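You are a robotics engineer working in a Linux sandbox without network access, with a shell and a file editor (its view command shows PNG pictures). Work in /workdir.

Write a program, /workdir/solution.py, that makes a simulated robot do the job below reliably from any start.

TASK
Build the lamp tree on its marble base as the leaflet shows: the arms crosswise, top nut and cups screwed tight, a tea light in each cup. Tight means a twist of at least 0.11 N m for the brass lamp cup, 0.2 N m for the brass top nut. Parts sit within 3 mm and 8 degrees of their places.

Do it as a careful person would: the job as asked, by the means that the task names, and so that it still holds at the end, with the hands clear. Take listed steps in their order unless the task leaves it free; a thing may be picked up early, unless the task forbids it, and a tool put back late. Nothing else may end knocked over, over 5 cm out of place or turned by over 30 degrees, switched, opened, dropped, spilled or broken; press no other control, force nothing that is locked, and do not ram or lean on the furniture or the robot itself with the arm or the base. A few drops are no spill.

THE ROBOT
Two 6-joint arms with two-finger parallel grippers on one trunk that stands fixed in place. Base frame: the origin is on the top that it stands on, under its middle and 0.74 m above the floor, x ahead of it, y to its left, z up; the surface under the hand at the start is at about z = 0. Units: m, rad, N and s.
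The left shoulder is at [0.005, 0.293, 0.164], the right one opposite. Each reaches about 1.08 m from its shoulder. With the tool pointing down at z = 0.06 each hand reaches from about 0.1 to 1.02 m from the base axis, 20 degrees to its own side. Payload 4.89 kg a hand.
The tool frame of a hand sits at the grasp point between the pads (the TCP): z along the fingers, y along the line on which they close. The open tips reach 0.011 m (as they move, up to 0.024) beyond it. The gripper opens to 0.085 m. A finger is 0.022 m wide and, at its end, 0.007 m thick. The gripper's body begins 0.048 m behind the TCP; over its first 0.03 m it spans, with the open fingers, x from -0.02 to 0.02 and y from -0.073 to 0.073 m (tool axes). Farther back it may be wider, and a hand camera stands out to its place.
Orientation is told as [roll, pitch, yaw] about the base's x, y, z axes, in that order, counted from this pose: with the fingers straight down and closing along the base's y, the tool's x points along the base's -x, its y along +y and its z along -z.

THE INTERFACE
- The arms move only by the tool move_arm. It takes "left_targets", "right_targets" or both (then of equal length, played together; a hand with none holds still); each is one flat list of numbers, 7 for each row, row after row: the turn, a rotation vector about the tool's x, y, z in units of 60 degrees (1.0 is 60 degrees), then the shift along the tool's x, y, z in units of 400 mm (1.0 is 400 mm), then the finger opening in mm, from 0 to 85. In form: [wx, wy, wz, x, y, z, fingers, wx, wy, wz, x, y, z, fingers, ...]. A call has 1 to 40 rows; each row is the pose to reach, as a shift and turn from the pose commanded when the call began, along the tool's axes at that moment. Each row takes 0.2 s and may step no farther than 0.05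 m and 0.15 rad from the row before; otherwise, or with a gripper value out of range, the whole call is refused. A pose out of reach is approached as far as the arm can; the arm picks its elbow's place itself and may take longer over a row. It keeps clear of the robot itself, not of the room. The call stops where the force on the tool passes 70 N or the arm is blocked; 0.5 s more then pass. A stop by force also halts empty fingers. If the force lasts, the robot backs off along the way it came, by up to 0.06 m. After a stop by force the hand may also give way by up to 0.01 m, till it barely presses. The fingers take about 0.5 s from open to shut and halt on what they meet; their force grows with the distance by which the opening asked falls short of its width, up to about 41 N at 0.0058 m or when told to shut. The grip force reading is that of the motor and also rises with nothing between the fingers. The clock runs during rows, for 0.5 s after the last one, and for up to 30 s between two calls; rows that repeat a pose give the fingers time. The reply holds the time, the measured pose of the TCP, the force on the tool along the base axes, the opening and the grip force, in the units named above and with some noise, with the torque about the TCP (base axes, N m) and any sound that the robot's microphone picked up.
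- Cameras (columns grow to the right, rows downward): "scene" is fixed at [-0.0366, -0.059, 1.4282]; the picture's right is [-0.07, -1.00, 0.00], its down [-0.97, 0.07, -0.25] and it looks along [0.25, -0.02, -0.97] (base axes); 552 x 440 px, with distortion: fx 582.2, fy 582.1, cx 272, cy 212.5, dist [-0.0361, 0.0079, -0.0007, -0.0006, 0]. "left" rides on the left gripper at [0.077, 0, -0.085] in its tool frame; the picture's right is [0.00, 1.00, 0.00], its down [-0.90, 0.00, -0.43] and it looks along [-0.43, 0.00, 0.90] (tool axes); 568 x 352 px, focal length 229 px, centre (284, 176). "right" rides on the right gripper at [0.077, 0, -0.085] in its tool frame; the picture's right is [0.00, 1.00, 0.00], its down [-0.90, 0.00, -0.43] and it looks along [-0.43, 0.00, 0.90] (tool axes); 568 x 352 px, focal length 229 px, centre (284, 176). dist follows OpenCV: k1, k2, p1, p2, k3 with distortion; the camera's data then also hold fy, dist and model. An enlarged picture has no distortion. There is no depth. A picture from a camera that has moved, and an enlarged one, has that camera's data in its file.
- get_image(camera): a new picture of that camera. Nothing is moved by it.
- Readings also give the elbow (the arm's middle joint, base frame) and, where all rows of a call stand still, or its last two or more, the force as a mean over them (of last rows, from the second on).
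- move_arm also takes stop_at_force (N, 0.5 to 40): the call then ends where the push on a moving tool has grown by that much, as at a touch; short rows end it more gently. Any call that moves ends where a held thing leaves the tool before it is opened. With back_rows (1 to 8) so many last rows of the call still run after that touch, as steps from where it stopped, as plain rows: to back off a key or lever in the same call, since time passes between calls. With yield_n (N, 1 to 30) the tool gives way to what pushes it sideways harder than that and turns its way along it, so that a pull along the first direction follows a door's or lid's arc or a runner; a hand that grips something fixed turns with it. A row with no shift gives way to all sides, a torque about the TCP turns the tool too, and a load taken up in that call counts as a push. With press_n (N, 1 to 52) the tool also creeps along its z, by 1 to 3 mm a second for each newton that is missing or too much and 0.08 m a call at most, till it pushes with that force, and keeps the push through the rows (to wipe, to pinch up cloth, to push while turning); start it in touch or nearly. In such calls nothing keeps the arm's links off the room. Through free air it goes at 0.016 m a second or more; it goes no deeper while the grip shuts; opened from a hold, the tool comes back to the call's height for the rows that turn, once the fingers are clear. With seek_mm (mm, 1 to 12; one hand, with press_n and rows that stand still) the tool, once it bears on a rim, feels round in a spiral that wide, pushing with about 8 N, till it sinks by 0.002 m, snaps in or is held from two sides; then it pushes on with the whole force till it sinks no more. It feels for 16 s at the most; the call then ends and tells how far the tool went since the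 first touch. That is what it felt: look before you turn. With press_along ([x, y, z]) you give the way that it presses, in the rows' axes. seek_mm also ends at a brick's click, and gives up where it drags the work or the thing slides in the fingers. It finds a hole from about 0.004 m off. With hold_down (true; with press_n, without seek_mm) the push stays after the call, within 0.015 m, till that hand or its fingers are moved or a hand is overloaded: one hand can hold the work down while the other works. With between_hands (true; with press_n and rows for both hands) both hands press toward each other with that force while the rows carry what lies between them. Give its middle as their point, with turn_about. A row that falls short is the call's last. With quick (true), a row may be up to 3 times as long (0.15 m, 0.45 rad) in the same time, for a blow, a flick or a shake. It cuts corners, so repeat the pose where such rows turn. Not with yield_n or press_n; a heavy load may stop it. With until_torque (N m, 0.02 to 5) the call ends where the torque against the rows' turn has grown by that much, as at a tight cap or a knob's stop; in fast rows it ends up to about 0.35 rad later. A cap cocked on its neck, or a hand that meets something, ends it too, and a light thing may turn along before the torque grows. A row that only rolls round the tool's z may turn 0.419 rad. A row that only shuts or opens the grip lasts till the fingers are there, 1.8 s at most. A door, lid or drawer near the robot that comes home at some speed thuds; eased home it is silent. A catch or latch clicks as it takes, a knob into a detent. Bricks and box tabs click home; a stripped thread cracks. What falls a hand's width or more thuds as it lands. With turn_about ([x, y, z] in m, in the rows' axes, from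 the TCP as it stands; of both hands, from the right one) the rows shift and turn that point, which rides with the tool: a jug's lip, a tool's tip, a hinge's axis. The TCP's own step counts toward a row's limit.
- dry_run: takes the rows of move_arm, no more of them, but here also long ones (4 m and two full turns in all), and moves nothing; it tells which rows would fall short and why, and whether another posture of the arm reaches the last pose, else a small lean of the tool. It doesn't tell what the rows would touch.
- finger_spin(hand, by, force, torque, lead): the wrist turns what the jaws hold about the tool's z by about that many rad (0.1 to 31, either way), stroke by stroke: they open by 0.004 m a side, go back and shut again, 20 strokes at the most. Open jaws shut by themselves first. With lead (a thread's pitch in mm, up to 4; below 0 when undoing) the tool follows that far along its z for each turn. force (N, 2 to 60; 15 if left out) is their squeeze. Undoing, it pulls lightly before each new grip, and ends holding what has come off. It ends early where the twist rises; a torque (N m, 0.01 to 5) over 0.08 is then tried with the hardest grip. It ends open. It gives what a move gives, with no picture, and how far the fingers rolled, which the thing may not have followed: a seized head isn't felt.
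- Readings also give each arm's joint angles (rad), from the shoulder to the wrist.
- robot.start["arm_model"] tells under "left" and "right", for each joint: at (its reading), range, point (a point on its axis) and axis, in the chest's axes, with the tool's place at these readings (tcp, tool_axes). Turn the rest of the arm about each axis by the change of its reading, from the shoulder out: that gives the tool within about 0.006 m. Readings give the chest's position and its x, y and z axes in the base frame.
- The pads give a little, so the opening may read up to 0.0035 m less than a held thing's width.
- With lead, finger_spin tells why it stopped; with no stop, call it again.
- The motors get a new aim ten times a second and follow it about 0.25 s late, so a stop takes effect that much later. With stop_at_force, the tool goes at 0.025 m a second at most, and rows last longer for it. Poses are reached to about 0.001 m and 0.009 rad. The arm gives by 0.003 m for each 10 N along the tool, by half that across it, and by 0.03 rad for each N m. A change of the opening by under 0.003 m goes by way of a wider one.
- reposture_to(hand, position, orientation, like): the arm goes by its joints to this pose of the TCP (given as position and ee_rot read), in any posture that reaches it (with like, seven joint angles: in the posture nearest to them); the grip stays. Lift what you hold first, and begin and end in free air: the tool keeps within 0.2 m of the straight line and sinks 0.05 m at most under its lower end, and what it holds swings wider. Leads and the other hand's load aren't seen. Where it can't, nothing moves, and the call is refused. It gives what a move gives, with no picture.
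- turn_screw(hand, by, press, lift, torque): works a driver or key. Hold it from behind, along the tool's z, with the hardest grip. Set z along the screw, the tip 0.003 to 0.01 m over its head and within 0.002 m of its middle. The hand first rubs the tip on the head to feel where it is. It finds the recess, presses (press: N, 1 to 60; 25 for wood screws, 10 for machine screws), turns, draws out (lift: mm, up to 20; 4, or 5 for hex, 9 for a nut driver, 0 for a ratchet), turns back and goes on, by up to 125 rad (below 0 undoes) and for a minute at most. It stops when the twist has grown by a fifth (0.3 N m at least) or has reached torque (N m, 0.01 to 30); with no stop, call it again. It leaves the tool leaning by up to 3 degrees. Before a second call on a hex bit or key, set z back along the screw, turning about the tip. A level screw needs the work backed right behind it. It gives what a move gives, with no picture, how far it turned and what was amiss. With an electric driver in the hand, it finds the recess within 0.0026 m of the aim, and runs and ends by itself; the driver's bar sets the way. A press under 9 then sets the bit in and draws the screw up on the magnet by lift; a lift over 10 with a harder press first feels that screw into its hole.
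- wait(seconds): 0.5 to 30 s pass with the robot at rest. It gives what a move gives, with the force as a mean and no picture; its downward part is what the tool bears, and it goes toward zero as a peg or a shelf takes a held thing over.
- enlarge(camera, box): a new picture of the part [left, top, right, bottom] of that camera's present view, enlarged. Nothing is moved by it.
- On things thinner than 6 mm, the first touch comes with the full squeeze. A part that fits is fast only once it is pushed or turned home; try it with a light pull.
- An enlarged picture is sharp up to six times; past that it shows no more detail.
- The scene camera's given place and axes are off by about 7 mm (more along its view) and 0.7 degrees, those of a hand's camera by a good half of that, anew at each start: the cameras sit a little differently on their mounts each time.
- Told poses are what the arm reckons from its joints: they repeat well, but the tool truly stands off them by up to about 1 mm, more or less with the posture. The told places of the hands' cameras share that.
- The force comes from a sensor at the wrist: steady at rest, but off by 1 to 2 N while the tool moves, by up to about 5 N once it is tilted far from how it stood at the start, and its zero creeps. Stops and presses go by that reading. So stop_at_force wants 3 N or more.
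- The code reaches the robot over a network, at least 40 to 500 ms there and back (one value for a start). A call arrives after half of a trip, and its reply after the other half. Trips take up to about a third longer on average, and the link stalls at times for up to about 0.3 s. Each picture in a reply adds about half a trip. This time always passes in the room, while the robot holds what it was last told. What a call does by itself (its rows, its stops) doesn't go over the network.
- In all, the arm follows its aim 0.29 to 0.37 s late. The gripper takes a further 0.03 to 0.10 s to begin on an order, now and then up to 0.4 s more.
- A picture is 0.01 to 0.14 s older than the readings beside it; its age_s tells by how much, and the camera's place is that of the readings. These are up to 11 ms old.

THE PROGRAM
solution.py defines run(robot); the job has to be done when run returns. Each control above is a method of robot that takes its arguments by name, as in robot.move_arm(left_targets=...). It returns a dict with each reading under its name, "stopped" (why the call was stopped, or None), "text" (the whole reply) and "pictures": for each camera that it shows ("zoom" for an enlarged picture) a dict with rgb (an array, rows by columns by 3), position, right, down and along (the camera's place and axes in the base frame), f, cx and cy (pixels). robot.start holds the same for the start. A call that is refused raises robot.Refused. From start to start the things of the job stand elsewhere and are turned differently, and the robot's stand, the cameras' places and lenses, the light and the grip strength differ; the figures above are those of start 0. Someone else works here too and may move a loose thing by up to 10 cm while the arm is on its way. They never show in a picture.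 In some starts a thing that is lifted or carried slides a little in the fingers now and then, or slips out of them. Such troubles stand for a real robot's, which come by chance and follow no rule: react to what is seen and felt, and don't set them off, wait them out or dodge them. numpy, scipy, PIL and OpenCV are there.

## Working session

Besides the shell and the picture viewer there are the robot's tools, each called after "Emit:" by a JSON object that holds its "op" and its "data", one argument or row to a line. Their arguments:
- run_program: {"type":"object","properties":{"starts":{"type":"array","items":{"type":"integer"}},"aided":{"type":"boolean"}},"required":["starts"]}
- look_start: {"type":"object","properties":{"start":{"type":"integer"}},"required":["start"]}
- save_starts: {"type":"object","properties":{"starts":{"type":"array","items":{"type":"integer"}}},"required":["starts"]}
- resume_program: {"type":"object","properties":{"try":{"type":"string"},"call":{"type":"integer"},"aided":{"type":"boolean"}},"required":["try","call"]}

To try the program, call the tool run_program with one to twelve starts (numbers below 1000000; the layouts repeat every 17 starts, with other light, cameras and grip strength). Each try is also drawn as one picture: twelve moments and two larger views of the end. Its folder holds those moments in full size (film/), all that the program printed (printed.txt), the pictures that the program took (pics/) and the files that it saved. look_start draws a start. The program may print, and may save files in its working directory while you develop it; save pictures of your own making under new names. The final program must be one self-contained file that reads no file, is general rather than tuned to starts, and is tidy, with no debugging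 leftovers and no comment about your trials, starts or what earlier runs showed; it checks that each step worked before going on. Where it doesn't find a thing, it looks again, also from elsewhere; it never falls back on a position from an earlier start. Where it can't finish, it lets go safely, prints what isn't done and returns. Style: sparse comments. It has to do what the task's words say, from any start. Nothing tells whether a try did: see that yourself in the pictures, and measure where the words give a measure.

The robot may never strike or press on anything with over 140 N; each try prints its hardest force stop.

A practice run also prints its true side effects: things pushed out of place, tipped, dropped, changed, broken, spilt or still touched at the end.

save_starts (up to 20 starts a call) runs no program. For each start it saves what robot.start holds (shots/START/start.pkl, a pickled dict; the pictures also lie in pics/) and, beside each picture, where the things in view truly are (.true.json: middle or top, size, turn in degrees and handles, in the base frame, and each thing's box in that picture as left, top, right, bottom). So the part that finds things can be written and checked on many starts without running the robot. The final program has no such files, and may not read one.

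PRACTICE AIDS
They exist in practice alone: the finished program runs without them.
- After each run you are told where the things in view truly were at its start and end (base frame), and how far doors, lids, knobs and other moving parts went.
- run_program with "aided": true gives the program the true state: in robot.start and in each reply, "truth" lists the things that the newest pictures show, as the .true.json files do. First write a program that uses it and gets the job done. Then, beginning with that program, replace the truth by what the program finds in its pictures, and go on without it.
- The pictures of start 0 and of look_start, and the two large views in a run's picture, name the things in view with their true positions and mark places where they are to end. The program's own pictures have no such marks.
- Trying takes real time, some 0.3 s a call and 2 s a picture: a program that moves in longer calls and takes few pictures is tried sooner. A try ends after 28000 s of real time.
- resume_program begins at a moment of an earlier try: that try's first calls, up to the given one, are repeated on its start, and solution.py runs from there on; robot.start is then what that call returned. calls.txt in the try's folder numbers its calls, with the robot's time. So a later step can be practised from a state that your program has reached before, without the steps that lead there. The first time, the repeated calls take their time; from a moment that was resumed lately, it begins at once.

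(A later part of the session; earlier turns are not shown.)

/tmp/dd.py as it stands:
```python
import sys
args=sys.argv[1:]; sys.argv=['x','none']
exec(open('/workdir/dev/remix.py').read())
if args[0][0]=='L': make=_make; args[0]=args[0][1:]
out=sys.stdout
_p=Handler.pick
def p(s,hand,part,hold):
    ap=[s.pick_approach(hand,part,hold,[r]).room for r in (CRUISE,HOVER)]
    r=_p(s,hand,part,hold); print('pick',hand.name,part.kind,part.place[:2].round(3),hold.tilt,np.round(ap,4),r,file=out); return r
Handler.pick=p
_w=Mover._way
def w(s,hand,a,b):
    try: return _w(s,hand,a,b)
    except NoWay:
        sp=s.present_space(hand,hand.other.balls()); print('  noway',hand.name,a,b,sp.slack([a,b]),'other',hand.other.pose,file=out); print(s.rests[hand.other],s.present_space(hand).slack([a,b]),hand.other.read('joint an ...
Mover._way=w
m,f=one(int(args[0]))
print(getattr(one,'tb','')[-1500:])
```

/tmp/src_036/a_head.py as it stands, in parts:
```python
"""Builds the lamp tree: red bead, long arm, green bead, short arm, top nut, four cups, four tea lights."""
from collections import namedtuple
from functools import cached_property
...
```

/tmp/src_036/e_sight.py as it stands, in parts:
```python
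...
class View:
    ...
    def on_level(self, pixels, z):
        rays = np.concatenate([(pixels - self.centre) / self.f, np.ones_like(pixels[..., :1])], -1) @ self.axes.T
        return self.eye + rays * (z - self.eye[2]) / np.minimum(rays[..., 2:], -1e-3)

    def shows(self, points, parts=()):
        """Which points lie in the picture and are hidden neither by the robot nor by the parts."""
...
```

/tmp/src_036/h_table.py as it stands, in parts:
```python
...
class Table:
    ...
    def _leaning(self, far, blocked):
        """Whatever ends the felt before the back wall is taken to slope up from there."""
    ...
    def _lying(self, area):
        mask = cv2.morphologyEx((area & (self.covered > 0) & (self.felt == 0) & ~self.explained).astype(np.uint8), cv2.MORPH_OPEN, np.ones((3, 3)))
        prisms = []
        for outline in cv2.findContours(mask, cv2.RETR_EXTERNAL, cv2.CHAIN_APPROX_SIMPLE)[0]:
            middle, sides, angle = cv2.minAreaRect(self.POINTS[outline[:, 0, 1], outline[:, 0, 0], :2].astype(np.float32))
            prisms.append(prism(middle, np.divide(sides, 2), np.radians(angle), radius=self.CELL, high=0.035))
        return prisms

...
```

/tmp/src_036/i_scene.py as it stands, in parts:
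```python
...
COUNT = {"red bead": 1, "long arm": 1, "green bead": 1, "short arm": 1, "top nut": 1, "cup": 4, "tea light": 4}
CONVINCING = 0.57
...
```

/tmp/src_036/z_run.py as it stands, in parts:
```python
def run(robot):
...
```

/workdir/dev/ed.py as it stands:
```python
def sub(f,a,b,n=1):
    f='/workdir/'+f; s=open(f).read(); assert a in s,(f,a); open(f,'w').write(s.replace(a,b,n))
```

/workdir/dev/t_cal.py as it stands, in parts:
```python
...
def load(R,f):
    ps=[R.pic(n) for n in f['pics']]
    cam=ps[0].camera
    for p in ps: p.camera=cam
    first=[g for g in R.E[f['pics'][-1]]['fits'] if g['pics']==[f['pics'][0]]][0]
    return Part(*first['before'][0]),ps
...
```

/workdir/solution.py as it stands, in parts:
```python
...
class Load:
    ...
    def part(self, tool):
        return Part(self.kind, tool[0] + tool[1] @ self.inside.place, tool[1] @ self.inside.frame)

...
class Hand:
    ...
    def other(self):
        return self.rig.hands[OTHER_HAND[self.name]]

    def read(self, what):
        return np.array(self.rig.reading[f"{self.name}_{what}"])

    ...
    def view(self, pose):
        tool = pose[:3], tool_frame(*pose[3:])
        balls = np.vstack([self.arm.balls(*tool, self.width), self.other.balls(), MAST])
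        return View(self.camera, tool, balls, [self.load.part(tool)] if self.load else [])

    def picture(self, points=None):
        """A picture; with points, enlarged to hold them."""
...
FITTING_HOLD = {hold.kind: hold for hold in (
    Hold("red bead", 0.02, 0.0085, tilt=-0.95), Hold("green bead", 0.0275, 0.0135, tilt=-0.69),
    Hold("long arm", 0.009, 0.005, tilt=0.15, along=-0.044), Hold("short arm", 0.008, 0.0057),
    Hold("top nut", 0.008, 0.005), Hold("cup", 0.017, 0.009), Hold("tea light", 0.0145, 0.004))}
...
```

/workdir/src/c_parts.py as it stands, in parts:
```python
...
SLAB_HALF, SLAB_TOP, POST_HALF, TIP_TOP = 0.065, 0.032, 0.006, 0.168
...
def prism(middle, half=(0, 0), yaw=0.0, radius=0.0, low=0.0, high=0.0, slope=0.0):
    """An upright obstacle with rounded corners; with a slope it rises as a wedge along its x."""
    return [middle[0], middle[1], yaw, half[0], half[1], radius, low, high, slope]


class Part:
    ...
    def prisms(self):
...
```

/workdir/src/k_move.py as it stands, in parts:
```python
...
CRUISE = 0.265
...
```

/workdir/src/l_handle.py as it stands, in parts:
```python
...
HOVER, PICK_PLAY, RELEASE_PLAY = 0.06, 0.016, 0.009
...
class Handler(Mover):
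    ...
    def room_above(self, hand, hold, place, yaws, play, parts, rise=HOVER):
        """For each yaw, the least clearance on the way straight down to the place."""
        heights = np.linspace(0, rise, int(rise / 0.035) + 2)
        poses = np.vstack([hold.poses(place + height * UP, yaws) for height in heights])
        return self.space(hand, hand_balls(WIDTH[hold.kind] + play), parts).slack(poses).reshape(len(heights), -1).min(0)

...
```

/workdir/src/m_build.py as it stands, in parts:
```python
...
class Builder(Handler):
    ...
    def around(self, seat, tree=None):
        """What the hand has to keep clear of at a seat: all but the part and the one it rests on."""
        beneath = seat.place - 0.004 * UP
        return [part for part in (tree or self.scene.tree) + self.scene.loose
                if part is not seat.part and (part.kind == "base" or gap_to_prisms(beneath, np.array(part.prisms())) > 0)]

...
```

```bash
cd /workdir && export MALLOC_TRIM_THRESHOLD_=2000000000 MALLOC_MMAP_THRESHOLD_=2000000000; grep "\-0\.[23][0-9]*\] ok" /tmp/remix_40_99.txt | cut -c1-150; grep -o "ok cpu[0-9]* calls[0-9]* t[0-9]* (\?[-0-9.]*" /tmp/remix_40_99.txt | awk '{print $5}' | sort | uniq -c; python /tmp/dd.py 78 | cut -c1-260 | grep -v '[~^][~^]'
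```

```text
53 None [ 0.23 -0.25] ok cpu71 calls484 t822 0.0005 cup tea l tea l cup cup tea l tea l tea l 4.7 2.6 3.9 2.1 0.5 [1]
82 None [ 0.42 -0.32] ok cpu22 calls363 t620 0.0005 cup cup 4.7 3.1 3.1 2.1 2.1 [0]
83 None [ 0.27 -0.27] ok cpu46 calls489 t848 0.0005 cup cup tea l tea l tea l top n cup tea l 4.7 3.9 2.1 1.6 2.1 [0]
91 None [ 0.28 -0.32] ok cpu29 calls467 t816 0.0005 cup cup tea l cup tea l tea l tea l 4.7 2.6 2.1 2.1 2.1 [0]
     58 0.0005
pick right red bead [ 0.168 -0.265] -0.95 [0.012 0.012] True
pick right cup [ 0.352 -0.649] -0.3 [0.012 0.012] True
pick right tea light [ 0.231 -0.651] -0.9 [0.0115 0.0115] True
pick right tea light [ 0.161 -0.539] -0.9 [0.012 0.012] True
pick right long arm [ 0.462 -0.034] 0.15 [0.012 0.012] True
  noway right [ 0.3275 -0.3322  0.2257  2.4228  0.15  ] [ 0.2817 -0.4093  0.2237  2.0228  0.15  ] [ 0.0254 -0.0258] other [ 0.33  0.48  0.55 -0.    0.  ]
[0.33 0.48 0.55 0.   0.  ] [ 0.0254 -0.0258] [-0.7244 -0.4099  0.      1.3276  0.9177  1.5708 -0.7244] [-0.7244 -0.4099  1.3276  0.9177  1.5708 -0.7244] 0.0851 None
78 None [ 0.26 -0.37] FAIL long arm: the right arm has no clear way cpu11 calls94 t170 (0.0074, ' build>install>step>mount>put>shift>send>move red bead') cup tea l tea l [0]
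Traceback (most recent call last):
  File "<string>", line 76, in one
  File "/tmp/_all.py", line 2064, in build
    self.install(on_post(kind, scene.tree[0], scene.quarter))
  File "<string>", line 71, in i
  File "/tmp/_all.py", line 2041, in install
    self.persist(step)
  File "<string>", line 74, in <lambda>
  File "/tmp/_all.py", line 2037, in step
    hand = found[0] if seat.part else self.mount(seat, anew=mishaps % 2 == 0)
  File "/tmp/_all.py", line 1937, in mount
    if not self.put(hand, seat):
  File "/tmp/_all.py", line 1878, in put
    self.travel(hand, load.hold.pose(seat.entry + 0.028 * UP, approach.yaw))
  File "/tmp/_all.py", line 1476, in travel
    self._move(hand, goal)
  File "/tmp/_all.py", line 1461, in _move
    for corner in self._way(hand, last, aim):
  File "/tmp/dd.py", line 13, in w
    try: return _w(s,hand,a,b)
  File "/tmp/_all.py", line 1452, in _way
    raise NoWay(f"the {hand.name} arm has no clear way")
x.NoWay: the right arm has no clear way
```

```bash
cd /workdir && awk 'length>125 {print FILENAME": "length": "$0}' src/*.py
```

```text
src/c_parts.py: 131:         groups = [(corner[1:-1], beside[1:-1], below[1:-1], above[1:-1]), (corner[:-1], corner[1:], np.roll(normal, 1, 1), normal)]
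src/c_parts.py: 128:         return self.section[row, np.clip((out - self.low[0]) / self.GRID + 0.5, 6 * (self.low[0] < 0), columns - 1).astype(int)]
src/c_parts.py: 129:     "top nut": [Solid([(0, 0), (13.45, 0), (13.5, 13.8), (6, 19), (8.9, 21.4), (10.15, 24), (10.4, 26.5), (9.9, 29.3), (8.4, 32),
src/e_sight.py: 135:             blur = next(b for b in np.geomspace(0.5, 500, 40) if np.prod(np.maximum(spread * extents / b, 1)) < 300 / len(best) ** 0.5)
src/e_sight.py: 127:     support = fit([base], [picture for picture, _ in seen], [0.01, 0.01, 0, 0, 0, 0.05], camera_doubt=[0.008] * 3 + [0.01] * 3)
src/f_find.py: 130:             middle, sides, angle = cv2.minAreaRect(picture.on_level(outline[:, 0].astype(float), level)[:, :2].astype(np.float32))
src/h_table.py: 136:         self.prisms = self._leaning(far, within & (far < self.bounds[2] - 0.04)) + self._lying(within & (self.XS[:, None] < far - 0.01))
src/h_table.py: 131:                     prisms.append(prism(((front + back) / 2, (low + high) / 2), ((back - front) / 2, (high - low + self.CELL) / 2),
src/h_table.py: 147:         mask = cv2.morphologyEx((area & (self.covered > 0) & (self.felt == 0) & ~self.explained).astype(np.uint8), cv2.MORPH_OPEN, np.ones((3, 3)))
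src/i_scene.py: 127: FALLEN = {"red bead": (1.19, np.pi / 2), "green bead": (1.45,), "top nut": (1.78,), "cup": (np.pi,), "tea light": (np.pi / 2,)}
src/i_scene.py: 127:             if room and merit > CONVINCING and all(np.linalg.norm(part.middle - other.middle) > 0.015 for other in self.loose):
src/k_move.py: 133:         poses = np.array(list(product((0.22, 0.33, 0.44), np.arange(right + 0.1, left - 0.1, 0.13), [0.38], (0, -1.7, 1.7), [-0.3])))
src/k_move.py: 140:                 options.append((hand, pose, view.shows(spots, self.scene.tree) & (np.linalg.norm((spots - view.eye)[:, :2], axis=1) < 0.3)))
src/k_move.py: 128:                 poses = np.array([[*base.place[:2] + (x, y), 0.27 + 0.02 * attempt, yaw + swing, 0] for x, y, swing in offsets])
src/l_handle.py: 137:         cost = np.linalg.norm(places[:, :2] - hand.pose[:2], axis=1) - 4 * np.minimum(gaps, 0.07) + 2 * np.maximum(0.3 - places[:, 0], 0)
src/l_handle.py: 128:                 again = np.max([self.room_above(taker, then, place, ALL_YAWS, PICK_PLAY, parts, CRUISE) for taker in takers], 0)
src/m_build.py: 136:         rooms = self.room_above(hand, FITTING_HOLD[seat.kind], seat.place, seat.yaws, RELEASE_PLAY, self.around(seat, tree), seat.clear)
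src/m_build.py: 135:         outline = [[x, y, SLAB_TOP] for x, y in product(np.linspace(-SLAB_HALF, SLAB_HALF, 5), repeat=2) if max(abs(x), abs(y)) > 0.05]
src/m_build.py: 127:         """Gets a part onto its seat; returns the hand, which then hovers over it. With anew, a held part is first set down."""
src/z_run.py: 135:         lacking = [f"{count - builder.done.count(kind)} x {kind}" for kind, count in COUNT.items() if builder.done.count(kind) < count]
```

```bash
cd /workdir && python - <<'EOF'
exec(open('dev/ed.py').read())
sub('src/c_parts.py','''below[1:-1], above[1:-1]), (corner[:-1]''','''below[1:-1], above[1:-1]),
                  (corner[:-1]''')
sub('src/c_parts.py','''        return self.section[row, np.clip((out - self.low[0]) / self.GRID + 0.5, 6 * (self.low[0] < 0), columns - 1).astype(int)]''','''        column = np.clip((out - self.low[0]) / self.GRID + 0.5, 6 * (self.low[0] < 0), columns - 1).astype(int)
        return self.section[row, column]''')
sub('src/c_parts.py','''(10.4, 26.5), (9.9, 29.3), (8.4, 32),
                       (6, 34.1)''','''(10.4, 26.5),
                       (9.9, 29.3), (8.4, 32), (6, 34.1)''')
sub('src/e_sight.py','''            blur = next(b for b in np.geomspace(0.5, 500, 40) if np.prod''','''            blur = next(b for b in np.geomspace(0.5, 500, 40)
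                        if np.prod''')
sub('src/e_sight.py','''[0.01, 0.01, 0, 0, 0, 0.05], camera_doubt''','''[0.01, 0.01, 0, 0, 0, 0.05],
                  camera_doubt''')
sub('src/f_find.py','''            middle, sides, angle = cv2.minAreaRect(picture.on_level(outline[:, 0].astype(float), level)[:, :2].astype(np.float32))''','''            points = picture.on_level(outline[:, 0].astype(float), level)
            middle, sides, angle = cv2.minAreaRect(points[:, :2].astype(np.float32))''')
sub('src/h_table.py','''        self.prisms = self._leaning(far, within & (far < self.bounds[2] - 0.04)) + self._lying(within & (self.XS[:, None] < far - 0.01))''','''        self.prisms = self._leaning(far, within & (far < self.bounds[2] - 0.04))
        self.prisms += self._lying(within & (self.XS[:, None] < far - 0.01))''')
sub('src/h_table.py','''                    prisms.append(prism(((front + back) / 2, (low + high) / 2), ((back - front) / 2, (high - low + self.CELL) / 2),
                                        high=0.28, slope=1.45))''','''                    middle, half = ((front + back) / 2, (low + high) / 2), ((back - front) / 2, (high - low + self.CELL) / 2)
                    prisms.append(prism(middle, half, high=0.28, slope=1.45))''')
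sub('src/h_table.py','''        mask = cv2.morphologyEx((area & (self.covered > 0) & (self.felt == 0) & ~self.explained).astype(np.uint8), cv2.MORPH_OPEN, np.ones((3, 3)))''','''        unknown = area & (self.covered > 0) & (self.felt == 0) & ~self.explained
        mask = cv2.morphologyEx(unknown.astype(np.uint8), cv2.MORPH_OPEN, np.ones((3, 3)))''')
sub('src/i_scene.py','''"top nut": (1.78,), "cup": (np.pi,)''','''"top nut": (1.78,),
          "cup": (np.pi,)''')
sub('src/i_scene.py','''            if room and merit > CONVINCING and all(np.linalg.norm(part.middle - other.middle) > 0.015 for other in self.loose):''','''            apart = all(np.linalg.norm(part.middle - other.middle) > 0.015 for other in self.loose)
            if room and merit > CONVINCING and apart:''')
sub('src/k_move.py','''        poses = np.array(list(product((0.22, 0.33, 0.44), np.arange(right + 0.1, left - 0.1, 0.13), [0.38], (0, -1.7, 1.7), [-0.3])))''','''        across = np.arange(right + 0.1, left - 0.1, 0.13)
        poses = np.array(list(product((0.22, 0.33, 0.44), across, [0.38], (0, -1.7, 1.7), [-0.3])))''')
sub('src/k_move.py','''                options.append((hand, pose, view.shows(spots, self.scene.tree) & (np.linalg.norm((spots - view.eye)[:, :2], axis=1) < 0.3)))''','''                close = np.linalg.norm((spots - view.eye)[:, :2], axis=1) < 0.3
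                options.append((hand, pose, view.shows(spots, self.scene.tree) & close))''')
sub('src/k_move.py','''yaw + swing, 0] for x, y, swing in offsets])''','''yaw + swing, 0]
                                  for x, y, swing in offsets])''')
sub('src/l_handle.py''',''' - 4 * np.minimum(gaps, 0.07) + 2 * np.maximum(0.3 - places[:, 0], 0)''',''' - 4 * np.minimum(gaps, 0.07)
        cost += 2 * np.maximum(0.3 - places[:, 0], 0)''')
sub('src/l_handle.py','''PICK_PLAY, parts, CRUISE) for taker in takers], 0)''','''PICK_PLAY, parts, CRUISE)
                                for taker in takers], 0)''')
sub('src/m_build.py','''        rooms = self.room_above(hand, FITTING_HOLD[seat.kind], seat.place, seat.yaws, RELEASE_PLAY, self.around(seat, tree), seat.clear)''','''        hold, parts = FITTING_HOLD[seat.kind], self.around(seat, tree)
        rooms = self.room_above(hand, hold, seat.place, seat.yaws, RELEASE_PLAY, parts, seat.clear)''')
sub('src/m_build.py','''        outline = [[x, y, SLAB_TOP] for x, y in product(np.linspace(-SLAB_HALF, SLAB_HALF, 5), repeat=2) if max(abs(x), abs(y)) > 0.05]''','''        steps = np.linspace(-SLAB_HALF, SLAB_HALF, 5)
        outline = [[x, y, SLAB_TOP] for x, y in product(steps, repeat=2) if max(abs(x), abs(y)) > 0.05]''')
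sub('src/m_build.py','''"""Gets a part onto its seat; returns the hand, which then hovers over it. With anew, a held part is first set down."""''','''"""Gets a part onto its seat; returns the hand that then hovers there. With anew, a load is first set down."""''')
sub('src/z_run.py','''        lacking = [f"{count - builder.done.count(kind)} x {kind}" for kind, count in COUNT.items() if builder.done.count(kind) < count]
        print(f"Giving up: {trouble}. Not done: {', '.join(lacking)}.")''','''        lacking = [f"{count} x {kind}" for kind, count in (Counter(COUNT) - Counter(builder.done)).items()]
        print(f"Giving up: {trouble}. Not done: {', '.join(lacking)}.")''')
sub('src/a_head.py','from collections import namedtuple','from collections import Counter, namedtuple')
EOF
dev/mk.sh && awk 'length>125' solution.py; grep -n -i "dev\|trial\|debug\|pickle\|open(\|truth" solution.py | grep -v "trials\b\|trial\b" ; export MALLOC_TRIM_THRESHOLD_=2000000000 MALLOC_MMAP_THRESHOLD_=2000000000; python dev/mock.py 0 | cut -c1-150; python - <<'EOF'
import importlib.util,pickle
sp=importlib.util.spec_from_file_location('s','/workdir/solution.py'); m=importlib.util.module_from_spec(sp); sp.loader.exec_module(m)
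class R:
    class Refused(Exception): pass
    start=pickle.load(open('/workdir/shots/0/start.pkl','rb'))
    def move_arm(s,**k): raise s.Refused('test')
    def wait(s,**k): return s.start
m.run(R())
EOF
```

```text
0 None [0.24 0.04] ok cpu21 calls401 t698 0.0005 cup cup tea l 4.7 3.9 1.6 2.1 2.1 [0]
a move was refused (test); trying again
a move was refused (test); trying again
Giving up: a move was refused (test). Not done: 1 x red bead, 1 x long arm, 1 x green bead, 1 x short arm, 1 x top nut, 4 x cup, 4 x tea light.
a move was refused (test); trying again
a move was refused (test); trying again
The hands are not clear: a move was refused (test).
```

```bash
cd /workdir && cp solution.py /tmp/solution_037.py && md5sum solution.py
```

```text
0c93bb5d89bc5ab10cd795f501b67c6f  solution.py
```

Emit:
{"op": "run_program", "data": {
  "starts": [69,70,71,72,73,74,75,76,77,78,79,80]
}}

```text
start 69: the program ran to its end; ended at 1852 s after 1274 calls; force stops 0; side effects: none; picture: runs/037_start69/film.png
truly, at the start (base frame, m): marble lamp base middle [0.301, -0.02, 0.084], turned -96.0 degrees; red bead middle [0.139, 0.029, 0.02], turned -112.0 degrees; long lamp arm middle [0.453, 0.25, 0.012], turned -76.0 degrees; tea light middle [0.232, -0.402, 0.009], turned 67.0 degrees; tea light middle [0.445, -0.087, 0.009], turned -162.0 degrees; green bead middle [0.351, 0.141, 0.028], turned -21.0 degrees; short lamp arm middle [0.266, 0.233, 0.012], turned -110.0 degrees; tea light middle [0.457, -0.187, 0.009], turned 4.0 degrees; tea light middle [0.255, -0.308, 0.009], turned 85.0 degrees; brass lamp cup middle [0.337, -0.152, 0.012], turned -27.0 degrees; brass lamp cup middle [0.35, -0.228, 0.012], turned 75.0 degrees;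 brass lamp cup middle [0.099, -0.145, 0.012], turned -132.0 degrees; brass lamp cup middle [0.18, -0.188, 0.012], turned -25.0 degrees; brass top nut middle [0.228, 0.092, 0.023], turned 157.0 degrees; lamp tree leaflet middle [0.626, -0.002, 0.133], turned -89.0 degrees
truly, at the end (base frame, m): marble lamp base middle [0.299, -0.02, 0.084], turned -97.0 degrees; red bead middle [0.299, -0.02, 0.052], turned -115.0 degrees; long lamp arm middle [0.299, -0.02, 0.083], turned -100.0 degrees; tea light middle [0.233, -0.007, 0.178], turned 67.0 degrees; tea light middle [0.282, -0.118, 0.109], turned -162.0 degrees; green bead middle [0.299, -0.02, 0.114], turned -25.0 degrees; short lamp arm middle [0.299, -0.02, 0.153], turned 169.0 degrees; tea light middle [0.318, 0.079, 0.109], turned 11.0 degrees; tea light middle [0.366, -0.033, 0.178], turned 84.0 degrees; brass lamp cup middle [0.318, 0.079, 0.099], turned -59.0 degrees; brass lamp cup middle [0.281, -0.118, 0.099], turned 177.0 degrees; brass lamp cup middle [0.233, -0.007, 0.168], turned 174.0 degrees; brass lamp cup middle [0.366, -0.033, 0.168], turned -3.0 degrees; brass top nut middle [0.299, -0.02, 0.18], turned 140.0 degrees
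The lamp tree is finished.

start 70: the program ran to its end; ended at 2084 s after 1295 calls; force stops 0; side effects: none; picture: runs/037_start70/film.png
truly, at the start (base frame, m): marble lamp base middle [0.325, 0.099, 0.084], turned 84.0 degrees; red bead middle [0.226, 0.249, 0.02], turned -152.0 degrees; long lamp arm middle [0.484, 0.169, 0.012], turned 80.0 degrees; tea light middle [0.411, -0.132, 0.009], turned 49.0 degrees; tea light middle [0.206, -0.375, 0.009], turned -154.0 degrees; short lamp arm middle [0.406, 0.379, 0.012], turned 6.0 degrees; tea light middle [0.463, -0.353, 0.009], turned 35.0 degrees; tea light middle [0.355, -0.012, 0.009], turned -17.0 degrees; brass lamp cup middle [0.263, -0.033, 0.012], turned 146.0 degrees; brass lamp cup middle [0.314, -0.146, 0.012], turned 90.0 degrees; brass lamp cup middle [0.42, -0.215, 0.012], turned -95.0 degrees; brass top nut middle [0.306, 0.223, 0.023], turned 140.0 degrees; lamp tree leaflet middle [0.634, 0.001, 0.133], turned -90.0 degrees; painted pine box middle [0.423, 0.5, 0.013], turned -88.0 degrees; red pot middle [0.323, 0.455, 0.009], turned -90.0 degrees
truly, at the end (base frame, m): marble lamp base middle [0.322, 0.1, 0.084], turned 82.0 degrees; red bead middle [0.322, 0.1, 0.052], turned -153.0 degrees; long lamp arm middle [0.322, 0.1, 0.083], turned 80.0 degrees; tea light middle [0.304, 0.002, 0.109], turned 49.0 degrees; tea light middle [0.389, 0.088, 0.178], turned -154.0 degrees; green bead middle [0.323, 0.101, 0.114], turned 11.0 degrees; short lamp arm middle [0.323, 0.1, 0.153], turned -10.0 degrees; tea light middle [0.34, 0.199, 0.109], turned 56.0 degrees; tea light middle [0.256, 0.113, 0.178], turned -10.0 degrees; brass lamp cup middle [0.389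, 0.088, 0.168], turned -113.0 degrees; brass lamp cup middle [0.256, 0.112, 0.168], turned -87.0 degrees; brass lamp cup middle [0.34, 0.199, 0.099], turned 31.0 degrees; brass lamp cup middle [0.305, 0.002, 0.099], turned -30.0 degrees; brass top nut middle [0.322, 0.1, 0.18], turned 128.0 degrees
the long arm jammed on its way down; trying again
The lamp tree is finished.

start 71: the program ran to its end; ended at 1880 s after 1193 calls; force stops 0; side effects: none; picture: runs/037_start71/film.png
truly, at the start (base frame, m): marble lamp base middle [0.37, -0.012, 0.084], turned -85.0 degrees; red bead middle [0.244, 0.389, 0.02], turned 87.0 degrees; long lamp arm middle [0.449, 0.276, 0.012], turned -83.0 degrees; tea light middle [0.21, -0.029, 0.009], turned -54.0 degrees; tea light middle [0.449, -0.219, 0.009], turned -62.0 degrees; green bead middle [0.139, 0.147, 0.028], turned 142.0 degrees; short lamp arm middle [0.323, 0.312, 0.012], turned -109.0 degrees; tea light middle [0.434, -0.128, 0.009], turned -2.0 degrees; tea light middle [0.087, -0.266, 0.009], turned -129.0 degrees; brass lamp cup middle [0.241, -0.169, 0.012], turned -104.0 degrees; brass lamp cup middle [0.337, -0.14, 0.012], turned 40.0 degrees; brass lamp cup middle [0.302, -0.337, 0.012], turned 154.0 degrees; brass lamp cup middle [0.487, 0.004, 0.012], turned 17.0 degrees; brass top nut middle [0.312, 0.107, 0.023], turned 44.0 degrees; lamp tree leaflet middle [0.635, 0.0, 0.133], turned -90.0 degrees; painted pine box middle [0.423, 0.5, 0.013], turned -88.0 degrees
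truly, at the end (base frame, m): marble lamp base middle [0.37, -0.012, 0.084], turned -84.0 degrees; red bead middle [0.37, -0.012, 0.052], turned 86.0 degrees; long lamp arm middle [0.37, -0.012, 0.083], turned 2.0 degrees; tea light middle [0.367, 0.056, 0.178], turned -75.0 degrees; tea light middle [0.27, -0.015, 0.109], turned -62.0 degrees; green bead middle [0.37, -0.012, 0.114], turned 139.0 degrees; short lamp arm middle [0.37, -0.012, 0.153], turned -89.0 degrees; tea light middle [0.371, -0.079, 0.178], turned -2.0 degrees; tea light middle [0.47, -0.008, 0.109], turned -125.0 degrees; brass lamp cup middle [0.47, -0.008, 0.099], turned 158.0 degrees; brass lamp cup middle [0.372, -0.08, 0.168], turned 24.0 degrees; brass lamp cup middle [0.368, 0.056, 0.168], turned 146.0 degrees; brass lamp cup middle [0.27, -0.015, 0.099], turned 39.0 degrees; brass top nut middle [0.37, -0.012, 0.18], turned -76.0 degrees
truly, parts that move: painted swivel lid turns from 0 (shut) to 135 (open) degrees: 130 at the start, 130 to 130 on the way, 130 at the end
the cup slipped out of the fingers; trying again
The lamp tree is finished.

start 72: the program ran to its end; ended at 2021 s after 1377 calls; force stops 0; side effects: none; picture: runs/037_start72/film.png
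truly, at the start (base frame, m): marble lamp base middle [0.183, -0.039, 0.084], turned 167.0 degrees; red bead middle [0.392, 0.095, 0.02], turned 93.0 degrees; long lamp arm middle [0.479, 0.16, 0.012], turned -87.0 degrees; tea light middle [0.316, -0.261, 0.009], turned -171.0 degrees; tea light middle [0.137, -0.247, 0.009], turned -142.0 degrees; green bead middle [0.244, 0.153, 0.028], turned -100.0 degrees; short lamp arm middle [0.363, 0.243, 0.012], turned -98.0 degrees; tea light middle [0.303, -0.096, 0.009], turned 42.0 degrees; tea light middle [0.415, -0.28, 0.009], turned 95.0 degrees; brass lamp cup middle [0.4, -0.06, 0.012], turned 95.0 degrees; brass lamp cup middle [0.597, -0.292, 0.012], turned 68.0 degrees; brass lamp cup middle [0.321, 0.025, 0.012], turned 86.0 degrees; brass lamp cup middle [0.348, -0.366, 0.012], turned 141.0 degrees; brass top nut middle [0.121, 0.16, 0.023], turned 27.0 degrees; lamp tree leaflet middle [0.635, 0.0, 0.133], turned -90.0 degrees
truly, at the end (base frame, m): marble lamp base middle [0.182, -0.04, 0.084], turned 168.0 degrees; red bead middle [0.182, -0.04, 0.052], turned 83.0 degrees; long lamp arm middle [0.182, -0.04, 0.083], turned 74.0 degrees; tea light middle [0.154, -0.137, 0.109], turned 107.0 degrees; tea light middle [0.116, -0.021, 0.178], turned -144.0 degrees; green bead middle [0.181, -0.04, 0.114], turned -104.0 degrees; short lamp arm middle [0.182, -0.04, 0.153], turned -16.0 degrees; tea light middle [0.247, -0.059, 0.178], turned 41.0 degrees; tea light middle [0.209, 0.056, 0.109], turned 114.0 degrees; brass lamp cup middle [0.209, 0.056, 0.099], turned 140.0 degrees; brass lamp cup middle [0.116, -0.021, 0.168], turned 52.0 degrees; brass lamp cup middle [0.154, -0.136, 0.099], turned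 47.0 degrees; brass lamp cup middle [0.247, -0.059, 0.168], turned 127.0 degrees; brass top nut middle [0.182, -0.04, 0.18], turned 2.0 degrees
The lamp tree is finished.

start 73: the program ran to its end; ended at 1697 s after 1149 calls; force stops 0; side effects: none; picture: runs/037_start73/film.png
truly, at the start (base frame, m): marble lamp base middle [0.278, 0.026, 0.084], turned 91.0 degrees; red bead middle [0.146, 0.096, 0.02], turned 6.0 degrees; long lamp arm middle [0.447, 0.188, 0.012], turned 98.0 degrees; tea light middle [0.082, -0.095, 0.009], turned -25.0 degrees; tea light middle [0.18, -0.236, 0.009], turned -104.0 degrees; green bead middle [0.397, -0.072, 0.028], turned 120.0 degrees; short lamp arm middle [0.36, 0.243, 0.012], turned 87.0 degrees; tea light middle [0.449, -0.287, 0.009], turned 37.0 degrees; tea light middle [0.228, -0.125, 0.009], turned 81.0 degrees; brass lamp cup middle [0.369, -0.285, 0.012], turned 166.0 degrees; brass lamp cup middle [0.595, -0.338, 0.012], turned -69.0 degrees; brass lamp cup middle [0.351, -0.149, 0.012], turned 129.0 degrees; brass lamp cup middle [0.254, -0.209, 0.012], turned -81.0 degrees; brass top nut middle [0.294, 0.297, 0.023], turned -116.0 degrees; lamp tree leaflet middle [0.632, -0.001, 0.133], turned -89.0 degrees
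truly, at the end (base frame, m): marble lamp base middle [0.277, 0.026, 0.084], turned 91.0 degrees; red bead middle [0.277, 0.026, 0.052], turned 4.0 degrees; long lamp arm middle [0.277, 0.026, 0.083], turned 88.0 degrees; tea light middle [0.345, 0.022, 0.178], turned -24.0 degrees; tea light middle [0.21, 0.031, 0.178], turned -103.0 degrees; green bead middle [0.278, 0.026, 0.114], turned 117.0 degrees; short lamp arm middle [0.277, 0.026, 0.153], turned -4.0 degrees; tea light middle [0.273, -0.074, 0.109], turned 67.0 degrees; tea light middle [0.281, 0.126, 0.109], turned 80.0 degrees; brass lamp cup middle [0.273, -0.074, 0.099], turned -119.0 degrees; brass lamp cup middle [0.345, 0.022, 0.168], turned -100.0 degrees; brass lamp cup middle [0.281, 0.126, 0.099], turned -97.0 degrees; brass lamp cup middle [0.21, 0.03, 0.168], turned -66.0 degrees; brass top nut middle [0.277, 0.026, 0.18], turned -26.0 degrees
the left hand met something on its way down; trying again
The lamp tree is finished.

start 74: the program ran to its end; ended at 1777 s after 1151 calls; force stops 0; side effects: none; picture: runs/037_start74/film.png
truly, at the start (base frame, m): marble lamp base middle [0.347, 0.046, 0.084], turned 76.0 degrees; red bead middle [0.331, -0.115, 0.02], turned -108.0 degrees; long lamp arm middle [0.418, 0.307, 0.012], turned 92.0 degrees; tea light middle [0.337, -0.359, 0.009], turned -117.0 degrees; tea light middle [0.215, -0.102, 0.009], turned -43.0 degrees; green bead middle [0.193, 0.254, 0.028], turned 68.0 degrees; short lamp arm middle [0.329, 0.237, 0.012], turned 67.0 degrees; tea light middle [0.137, -0.197, 0.009], turned 173.0 degrees; tea light middle [0.357, -0.216, 0.009], turned 125.0 degrees; brass lamp cup middle [0.222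, -0.182, 0.012], turned 165.0 degrees; brass lamp cup middle [0.221, -0.349, 0.012], turned 61.0 degrees; brass lamp cup middle [0.201, 0.106, 0.012], turned -143.0 degrees; brass lamp cup middle [0.276, -0.258, 0.012], turned 147.0 degrees; brass top nut middle [0.222, 0.168, 0.023], turned 90.0 degrees; lamp tree leaflet middle [0.585, 0.0, 0.133], turned -90.0 degrees
truly, at the end (base frame, m): marble lamp base middle [0.346, 0.045, 0.084], turned 77.0 degrees; red bead middle [0.347, 0.045, 0.052], turned -110.0 degrees; long lamp arm middle [0.346, 0.045, 0.083], turned 73.0 degrees; tea light middle [0.411, 0.024, 0.178], turned -117.0 degrees; tea light middle [0.376, 0.141, 0.109], turned -27.0 degrees; green bead middle [0.346, 0.045, 0.114], turned 64.0 degrees; short lamp arm middle [0.346, 0.045, 0.153], turned -18.0 degrees; tea light middle [0.282, 0.066, 0.178], turned 173.0 degrees; tea light middle [0.317, -0.05, 0.109], turned 124.0 degrees; brass lamp cup middle [0.411, 0.024, 0.168], turned -97.0 degrees; brass lamp cup middle [0.282, 0.066, 0.168], turned 1.0 degrees; brass lamp cup middle [0.376, 0.141, 0.099], turned 142.0 degrees; brass lamp cup middle [0.317, -0.05, 0.099], turned -154.0 degrees; brass top nut middle [0.346, 0.045, 0.18], turned 34.0 degrees
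the right hand met something on its way down; trying again
The lamp tree is finished.

start 75: the program ran to its end; ended at 1940 s after 1230 calls; force stops 0; side effects: none; picture: runs/037_start75/film.png
truly, at the start (base frame, m): marble lamp base middle [0.256, -0.063, 0.084], turned 79.0 degrees; red bead middle [0.184, 0.127, 0.02], turned 4.0 degrees; long lamp arm middle [0.289, 0.311, 0.012], turned 10.0 degrees; tea light middle [0.106, -0.279, 0.009], turned 143.0 degrees; tea light middle [0.271, -0.205, 0.009], turned -126.0 degrees; green bead middle [0.282, 0.132, 0.028], turned -100.0 degrees; short lamp arm middle [0.357, 0.143, 0.012], turned 93.0 degrees; tea light middle [0.396, -0.13, 0.009], turned -53.0 degrees; tea light middle [0.332, -0.282, 0.009], turned 81.0 degrees; brass lamp cup middle [0.479, -0.052, 0.012], turned -150.0 degrees; brass lamp cup middle [0.226, -0.307, 0.012], turned 44.0 degrees; brass lamp cup middle [0.373, -0.044, 0.012], turned -2.0 degrees; brass lamp cup middle [0.366, -0.47, 0.012], turned -24.0 degrees; brass top nut middle [0.487, 0.22, 0.023], turned 63.0 degrees; lamp tree leaflet middle [0.635, -0.05, 0.133], turned -90.0 degrees
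truly, at the end (base frame, m): marble lamp base middle [0.255, -0.062, 0.084], turned 79.0 degrees; red bead middle [0.256, -0.063, 0.052], turned 25.0 degrees; long lamp arm middle [0.255, -0.062, 0.083], turned 76.0 degrees; tea light middle [0.321, -0.081, 0.178], turned 129.0 degrees; tea light middle [0.189, -0.044, 0.178], turned -120.0 degrees; green bead middle [0.256, -0.063, 0.114], turned -100.0 degrees; short lamp arm middle [0.255, -0.062, 0.153], turned 165.0 degrees; tea light middle [0.231, -0.16, 0.109], turned -63.0 degrees; tea light middle [0.281, 0.034, 0.109], turned 81.0 degrees; brass lamp cup middle [0.231, -0.159, 0.099], turned -76.0 degrees; brass lamp cup middle [0.28, 0.034, 0.099], turned -62.0 degrees; brass lamp cup middle [0.321, -0.08, 0.168], turned -3.0 degrees; brass lamp cup middle [0.19, -0.045, 0.168], turned -106.0 degrees; brass top nut middle [0.255, -0.062, 0.18], turned -53.0 degrees
The lamp tree is finished.

start 76: the program ran to its end; ended at 1574 s after 1102 calls; force stops 0; side effects: none; picture: runs/037_start76/film.png
truly, at the start (base frame, m): marble lamp base middle [0.281, -0.019, 0.084], turned -54.0 degrees; red bead middle [0.14, 0.134, 0.02], turned -137.0 degrees; long lamp arm middle [0.409, 0.159, 0.012], turned -86.0 degrees; tea light middle [0.233, -0.363, 0.009], turned 130.0 degrees; short lamp arm middle [0.319, 0.223, 0.012], turned -77.0 degrees; tea light middle [0.525, -0.348, 0.009], turned 115.0 degrees; tea light middle [0.42, -0.048, 0.009], turned 41.0 degrees; brass lamp cup middle [0.121, 0.031, 0.012], turned 126.0 degrees; brass lamp cup middle [0.397, -0.196, 0.012], turned 120.0 degrees; brass lamp cup middle [0.353, -0.383, 0.012], turned 7.0 degrees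; brass lamp cup middle [0.36, -0.275, 0.012], turned 173.0 degrees; brass top nut middle [0.212, 0.361, 0.023], turned 115.0 degrees; lamp tree leaflet middle [0.583, -0.084, 0.133], turned -91.0 degrees
truly, at the end (base frame, m): marble lamp base middle [0.281, -0.018, 0.084], turned -54.0 degrees; red bead middle [0.281, -0.018, 0.052], turned -138.0 degrees; long lamp arm middle [0.281, -0.018, 0.083], turned 33.0 degrees; tea light middle [0.245, 0.039, 0.178], turned 131.0 degrees; tea light middle [0.317, -0.076, 0.178], turned 156.0 degrees; green bead middle [0.281, -0.019, 0.114], turned -27.0 degrees; short lamp arm middle [0.281, -0.018, 0.153], turned -58.0 degrees; tea light middle [0.365, 0.036, 0.109], turned 101.0 degrees; tea light middle [0.197, -0.073, 0.109], turned 41.0 degrees; brass lamp cup middle [0.317, -0.076, 0.168], turned -167.0 degrees; brass lamp cup middle [0.365, 0.036, 0.099], turned 38.0 degrees; brass lamp cup middle [0.197, -0.073, 0.099], turned 29.0 degrees; brass lamp cup middle [0.245, 0.039, 0.168], turned -68.0 degrees; brass top nut middle [0.281, -0.018, 0.18], turned 99.0 degrees
The lamp tree is finished.

start 77: the program ran to its end; ended at 1653 s after 1114 calls; force stops 0; side effects: none; picture: runs/037_start77/film.png
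truly, at the start (base frame, m): marble lamp base middle [0.22, -0.019, 0.084], turned 172.0 degrees; red bead middle [0.205, 0.16, 0.02], turned -179.0 degrees; long lamp arm middle [0.476, 0.251, 0.012], turned -94.0 degrees; tea light middle [0.377, -0.307, 0.009], turned 173.0 degrees; tea light middle [0.483, -0.195, 0.009], turned -167.0 degrees; green bead middle [0.184, 0.373, 0.028], turned -123.0 degrees; short lamp arm middle [0.353, 0.15, 0.012], turned 179.0 degrees; tea light middle [0.161, -0.242, 0.009], turned 8.0 degrees; tea light middle [0.27, -0.139, 0.009], turned 65.0 degrees; brass lamp cup middle [0.343, -0.07, 0.012], turned -67.0 degrees; brass lamp cup middle [0.431, -0.103, 0.012], turned 85.0 degrees; brass lamp cup middle [0.471, -0.001, 0.012], turned 91.0 degrees; brass lamp cup middle [0.357, -0.214, 0.012], turned 106.0 degrees; brass top nut middle [0.119, 0.09, 0.023], turned -156.0 degrees; lamp tree leaflet middle [0.635, 0.0, 0.133], turned -90.0 degrees
truly, at the end (base frame, m): marble lamp base middle [0.22, -0.019, 0.084], turned 172.0 degrees; red bead middle [0.22, -0.019, 0.052], turned 178.0 degrees; long lamp arm middle [0.22, -0.019, 0.083], turned -12.0 degrees; tea light middle [0.234, 0.047, 0.178], turned 173.0 degrees; green bead middle [0.22, -0.019, 0.114], turned -127.0 degrees; short lamp arm middle [0.22, -0.019, 0.153], turned -102.0 degrees; tea light middle [0.206, -0.086, 0.178], turned 21.0 degrees; tea light middle [0.318, -0.04, 0.109], turned 80.0 degrees; brass lamp cup middle [0.206, -0.085, 0.168], turned -89.0 degrees; brass lamp cup middle [0.318, -0.039, 0.099], turned 46.0 degrees; brass lamp cup middle [0.122, 0.001, 0.099], turned 136.0 degrees; brass lamp cup middle [0.234, 0.048, 0.168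], turned -180.0 degrees; brass top nut middle [0.22, -0.019, 0.18], turned 56.0 degrees
truly, parts that move: painted swivel lid turns from 0 (shut) to 135 (open) degrees: 130 at the start, 130 to 130 on the way, 130 at the end
The lamp tree is finished.

start 78: the program ran to its end; ended at 2079 s after 1426 calls; force stops 0; side effects: none; picture: runs/037_start78/film.png
truly, at the start (base frame, m): marble lamp base middle [0.239, 0.007, 0.084], turned -112.0 degrees; red bead middle [0.418, -0.027, 0.02], turned 12.0 degrees; long lamp arm middle [0.46, 0.226, 0.012], turned -83.0 degrees; tea light middle [0.179, -0.316, 0.009], turned -105.0 degrees; tea light middle [0.493, -0.33, 0.009], turned 153.0 degrees; green bead middle [0.281, 0.393, 0.028], turned 65.0 degrees; short lamp arm middle [0.356, 0.274, 0.012], turned -87.0 degrees; tea light middle [0.348, -0.401, 0.009], turned -25.0 degrees; tea light middle [0.327, -0.181, 0.009], turned 109.0 degrees; brass lamp cup middle [0.253, -0.192, 0.012], turned 12.0 degrees; brass lamp cup middle [0.473, -0.197, 0.012], turned -91.0 degrees; brass lamp cup middle [0.098, -0.173, 0.012], turned -95.0 degrees; brass lamp cup middle [0.403, 0.065, 0.012], turned 170.0 degrees; brass top nut middle [0.298, 0.257, 0.023], turned -170.0 degrees; lamp tree leaflet middle [0.615, -0.018, 0.133], turned -88.0 degrees
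truly, at the end (base frame, m): marble lamp base middle [0.239, 0.008, 0.084], turned -113.0 degrees; red bead middle [0.24, 0.008, 0.052], turned 9.0 degrees; long lamp arm middle [0.239, 0.008, 0.083], turned -27.0 degrees; tea light middle [0.207, -0.053, 0.178], turned -90.0 degrees; tea light middle [0.328, -0.038, 0.109], turned 160.0 degrees; green bead middle [0.239, 0.007, 0.114], turned 63.0 degrees; short lamp arm middle [0.239, 0.008, 0.153], turned -117.0 degrees; tea light middle [0.271, 0.068, 0.178], turned -17.0 degrees; tea light middle [0.15, 0.053, 0.109], turned 109.0 degrees; brass lamp cup middle [0.27, 0.068, 0.168], turned 1.0 degrees; brass lamp cup middle [0.15, 0.053, 0.099], turned -48.0 degrees; brass lamp cup middle [0.208, -0.053, 0.168], turned 96.0 degrees; brass lamp cup middle [0.328, -0.038, 0.099], turned -101.0 degrees; brass top nut middle [0.239, 0.008, 0.18], turned 156.0 degrees
truly, parts that move: painted swivel lid turns from 0 (shut) to 135 (open) degrees: 130 at the start, 130 to 130 on the way, 130 at the end
the fingers missed the short arm; trying again
no short arm was found; trying again
the cup slipped out of the fingers; trying again
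The lamp tree is finished.

start 79: the program ran to its end; ended at 2006 s after 1277 calls; force stops 0; side effects: none; picture: runs/037_start79/film.png
truly, at the start (base frame, m): marble lamp base middle [0.249, 0.012, 0.084], turned -93.0 degrees; red bead middle [0.337, 0.182, 0.02], turned -78.0 degrees; long lamp arm middle [0.091, 0.157, 0.012], turned -72.0 degrees; tea light middle [0.312, -0.343, 0.009], turned 11.0 degrees; tea light middle [0.153, -0.099, 0.009], turned -87.0 degrees; green bead middle [0.101, -0.042, 0.028], turned -83.0 degrees; short lamp arm middle [0.433, 0.338, 0.012], turned -108.0 degrees; tea light middle [0.444, -0.253, 0.009], turned 145.0 degrees; brass lamp cup middle [0.276, -0.249, 0.012], turned -53.0 degrees; brass lamp cup middle [0.192, -0.277, 0.012], turned 1.0 degrees; brass lamp cup middle [0.364, 0.049, 0.012], turned -69.0 degrees; brass lamp cup middle [0.28, -0.159, 0.012], turned 144.0 degrees; brass top nut middle [0.177, 0.265, 0.023], turned 99.0 degrees; lamp tree leaflet middle [0.519, 0.019, 0.133], turned -88.0 degrees
truly, at the end (base frame, m): marble lamp base middle [0.248, 0.013, 0.084], turned -95.0 degrees; red bead middle [0.248, 0.013, 0.052], turned -82.0 degrees; long lamp arm middle [0.248, 0.013, 0.083], turned -8.0 degrees; tea light middle [0.259, 0.08, 0.178], turned 11.0 degrees; tea light middle [0.347, -0.002, 0.109], turned -109.0 degrees; green bead middle [0.248, 0.013, 0.114], turned -95.0 degrees; short lamp arm middle [0.248, 0.013, 0.153], turned -99.0 degrees; tea light middle [0.149, 0.028, 0.109], turned 160.0 degrees; tea light middle [0.237, -0.055, 0.178], turned 10.0 degrees; brass lamp cup middle [0.347, -0.002, 0.099], turned 63.0 degrees; brass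 lamp cup middle [0.259, 0.08, 0.168], turned -120.0 degrees; brass lamp cup middle [0.237, -0.054, 0.168], turned 128.0 degrees; brass lamp cup middle [0.149, 0.028, 0.099], turned -180.0 degrees; brass top nut middle [0.248, 0.013, 0.18], turned 89.0 degrees
the cup slipped out of the fingers; trying again
The lamp tree is finished.

start 80: the program ran to its end; ended at 3659 s after 1959 calls; force stops 0; side effects: none; picture: runs/037_start80/film.png
truly, at the start (base frame, m): marble lamp base middle [0.295, -0.286, 0.084], turned -94.0 degrees; red bead middle [0.176, -0.338, 0.02], turned -116.0 degrees; long lamp arm middle [0.534, -0.032, 0.012], turned 4.0 degrees; tea light middle [0.313, -0.424, 0.009], turned -112.0 degrees; tea light middle [0.321, -0.682, 0.009], turned -107.0 degrees; green bead middle [0.463, -0.219, 0.028], turned -161.0 degrees; short lamp arm middle [0.334, -0.114, 0.012], turned 70.0 degrees; tea light middle [0.474, -0.361, 0.009], turned -90.0 degrees; tea light middle [0.338, -0.605, 0.009], turned -11.0 degrees; brass lamp cup middle [0.152, -0.636, 0.012], turned -99.0 degrees; brass lamp cup middle [0.175, -0.717, 0.012], turned -23.0 degrees; brass lamp cup middle [0.24, -0.496, 0.012], turned -48.0 degrees; brass lamp cup middle [0.362, -0.535, 0.012], turned -65.0 degrees; brass top nut middle [0.254, -0.095, 0.023], turned 28.0 degrees; lamp tree leaflet middle [0.635, -0.3, 0.133], turned -90.0 degrees; red pot middle [0.323, 0.155, 0.009], turned -90.0 degrees
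truly, at the end (base frame, m): marble lamp base middle [0.295, -0.285, 0.084], turned -95.0 degrees; red bead middle [0.295, -0.285, 0.052], turned -129.0 degrees; long lamp arm middle [0.294, -0.285, 0.083], turned 82.0 degrees; tea light middle [0.418, -0.176, 0.009], turned -127.0 degrees; tea light middle [0.494, -0.1, 0.009], turned -108.0 degrees; green bead middle [0.295, -0.285, 0.114], turned -166.0 degrees; short lamp arm middle [0.295, -0.285, 0.153], turned 170.0 degrees; tea light middle [0.469, -0.275, 0.009], turned -110.0 degrees; tea light middle [0.47, -0.2, 0.009], turned -4.0 degrees; brass lamp cup middle [0.28, -0.384, 0.099], turned -86.0 degrees; brass lamp cup middle [0.362, -0.297, 0.168], turned 25.0 degrees; brass lamp cup middle [0.309, -0.186, 0.099], turned -102.0 degrees; brass lamp cup middle [0.228, -0.274, 0.168], turned -153.0 degrees; brass top nut middle [0.295, -0.285, 0.18], turned 13.0 degrees
truly, parts that move: painted swivel lid turns from 0 (shut) to 135 (open) degrees: 130 at the start, 130 to 130 on the way, 130 at the end
the top nut slipped out of the fingers; trying again
the tea light could not be picked up; trying again
the tea light could not be picked up; trying again
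the tea light could not be picked up; trying again
the tea light could not be picked up; trying again
the tea light could not be picked up; trying again
the tea light could not be picked up; trying again
Giving up: the tea light could not be picked up. Not done: 4 x tea light.
```

View /workdir/runs/037_start80/film.png

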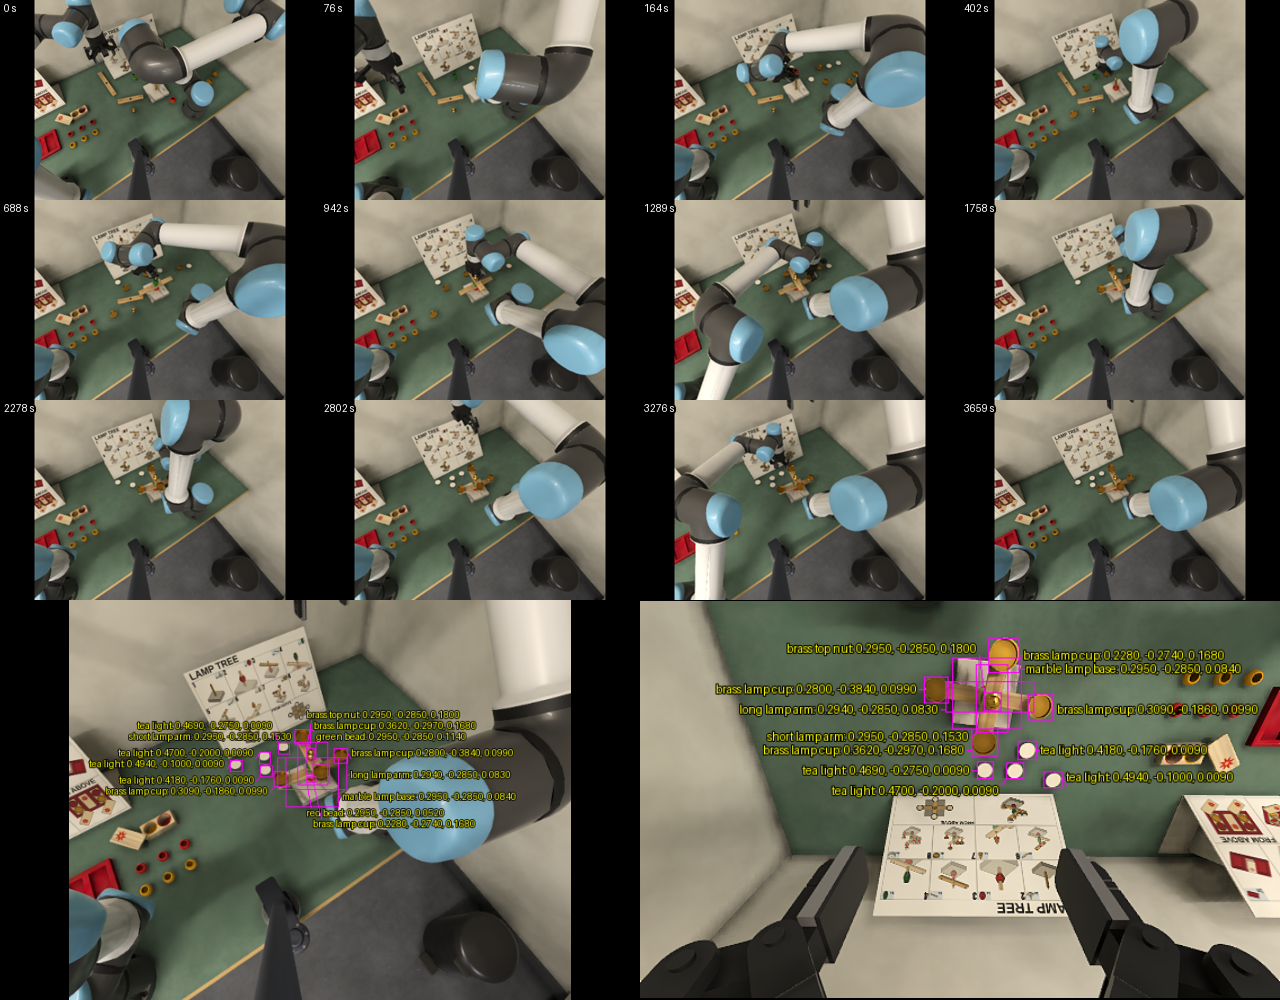

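```bash
cd /workdir; wc -l runs/037_start80/calls.txt; sed -n '1400,1420p' runs/037_start80/calls.txt | cut -c1-200; ls runs/037_start80/pics | wc -l
```

```text
1959 runs/037_start80/calls.txt
1400 2501.9 s enlarge
1401 2504.8 s enlarge
1402 2507.6 s enlarge
1403 2514.7 s move_arm
1404 2515.9 s move_arm
1405 2520.3 s move_arm
1406 2521.4 s move_arm
1407 2522.7 s wait
1408 2523.1 s get_image
1409 2525.4 s move_arm
1410 2526.7 s wait
1411 2527.1 s enlarge
1412 2532.7 s move_arm
1413 2534.1 s wait
1414 2534.3 s get_image
1415 2536.8 s move_arm
1416 2538.1 s wait
1417 2538.4 s enlarge
1418 2543.9 s move_arm
1419 2545.2 s wait
1420 2545.5 s get_image
782
```

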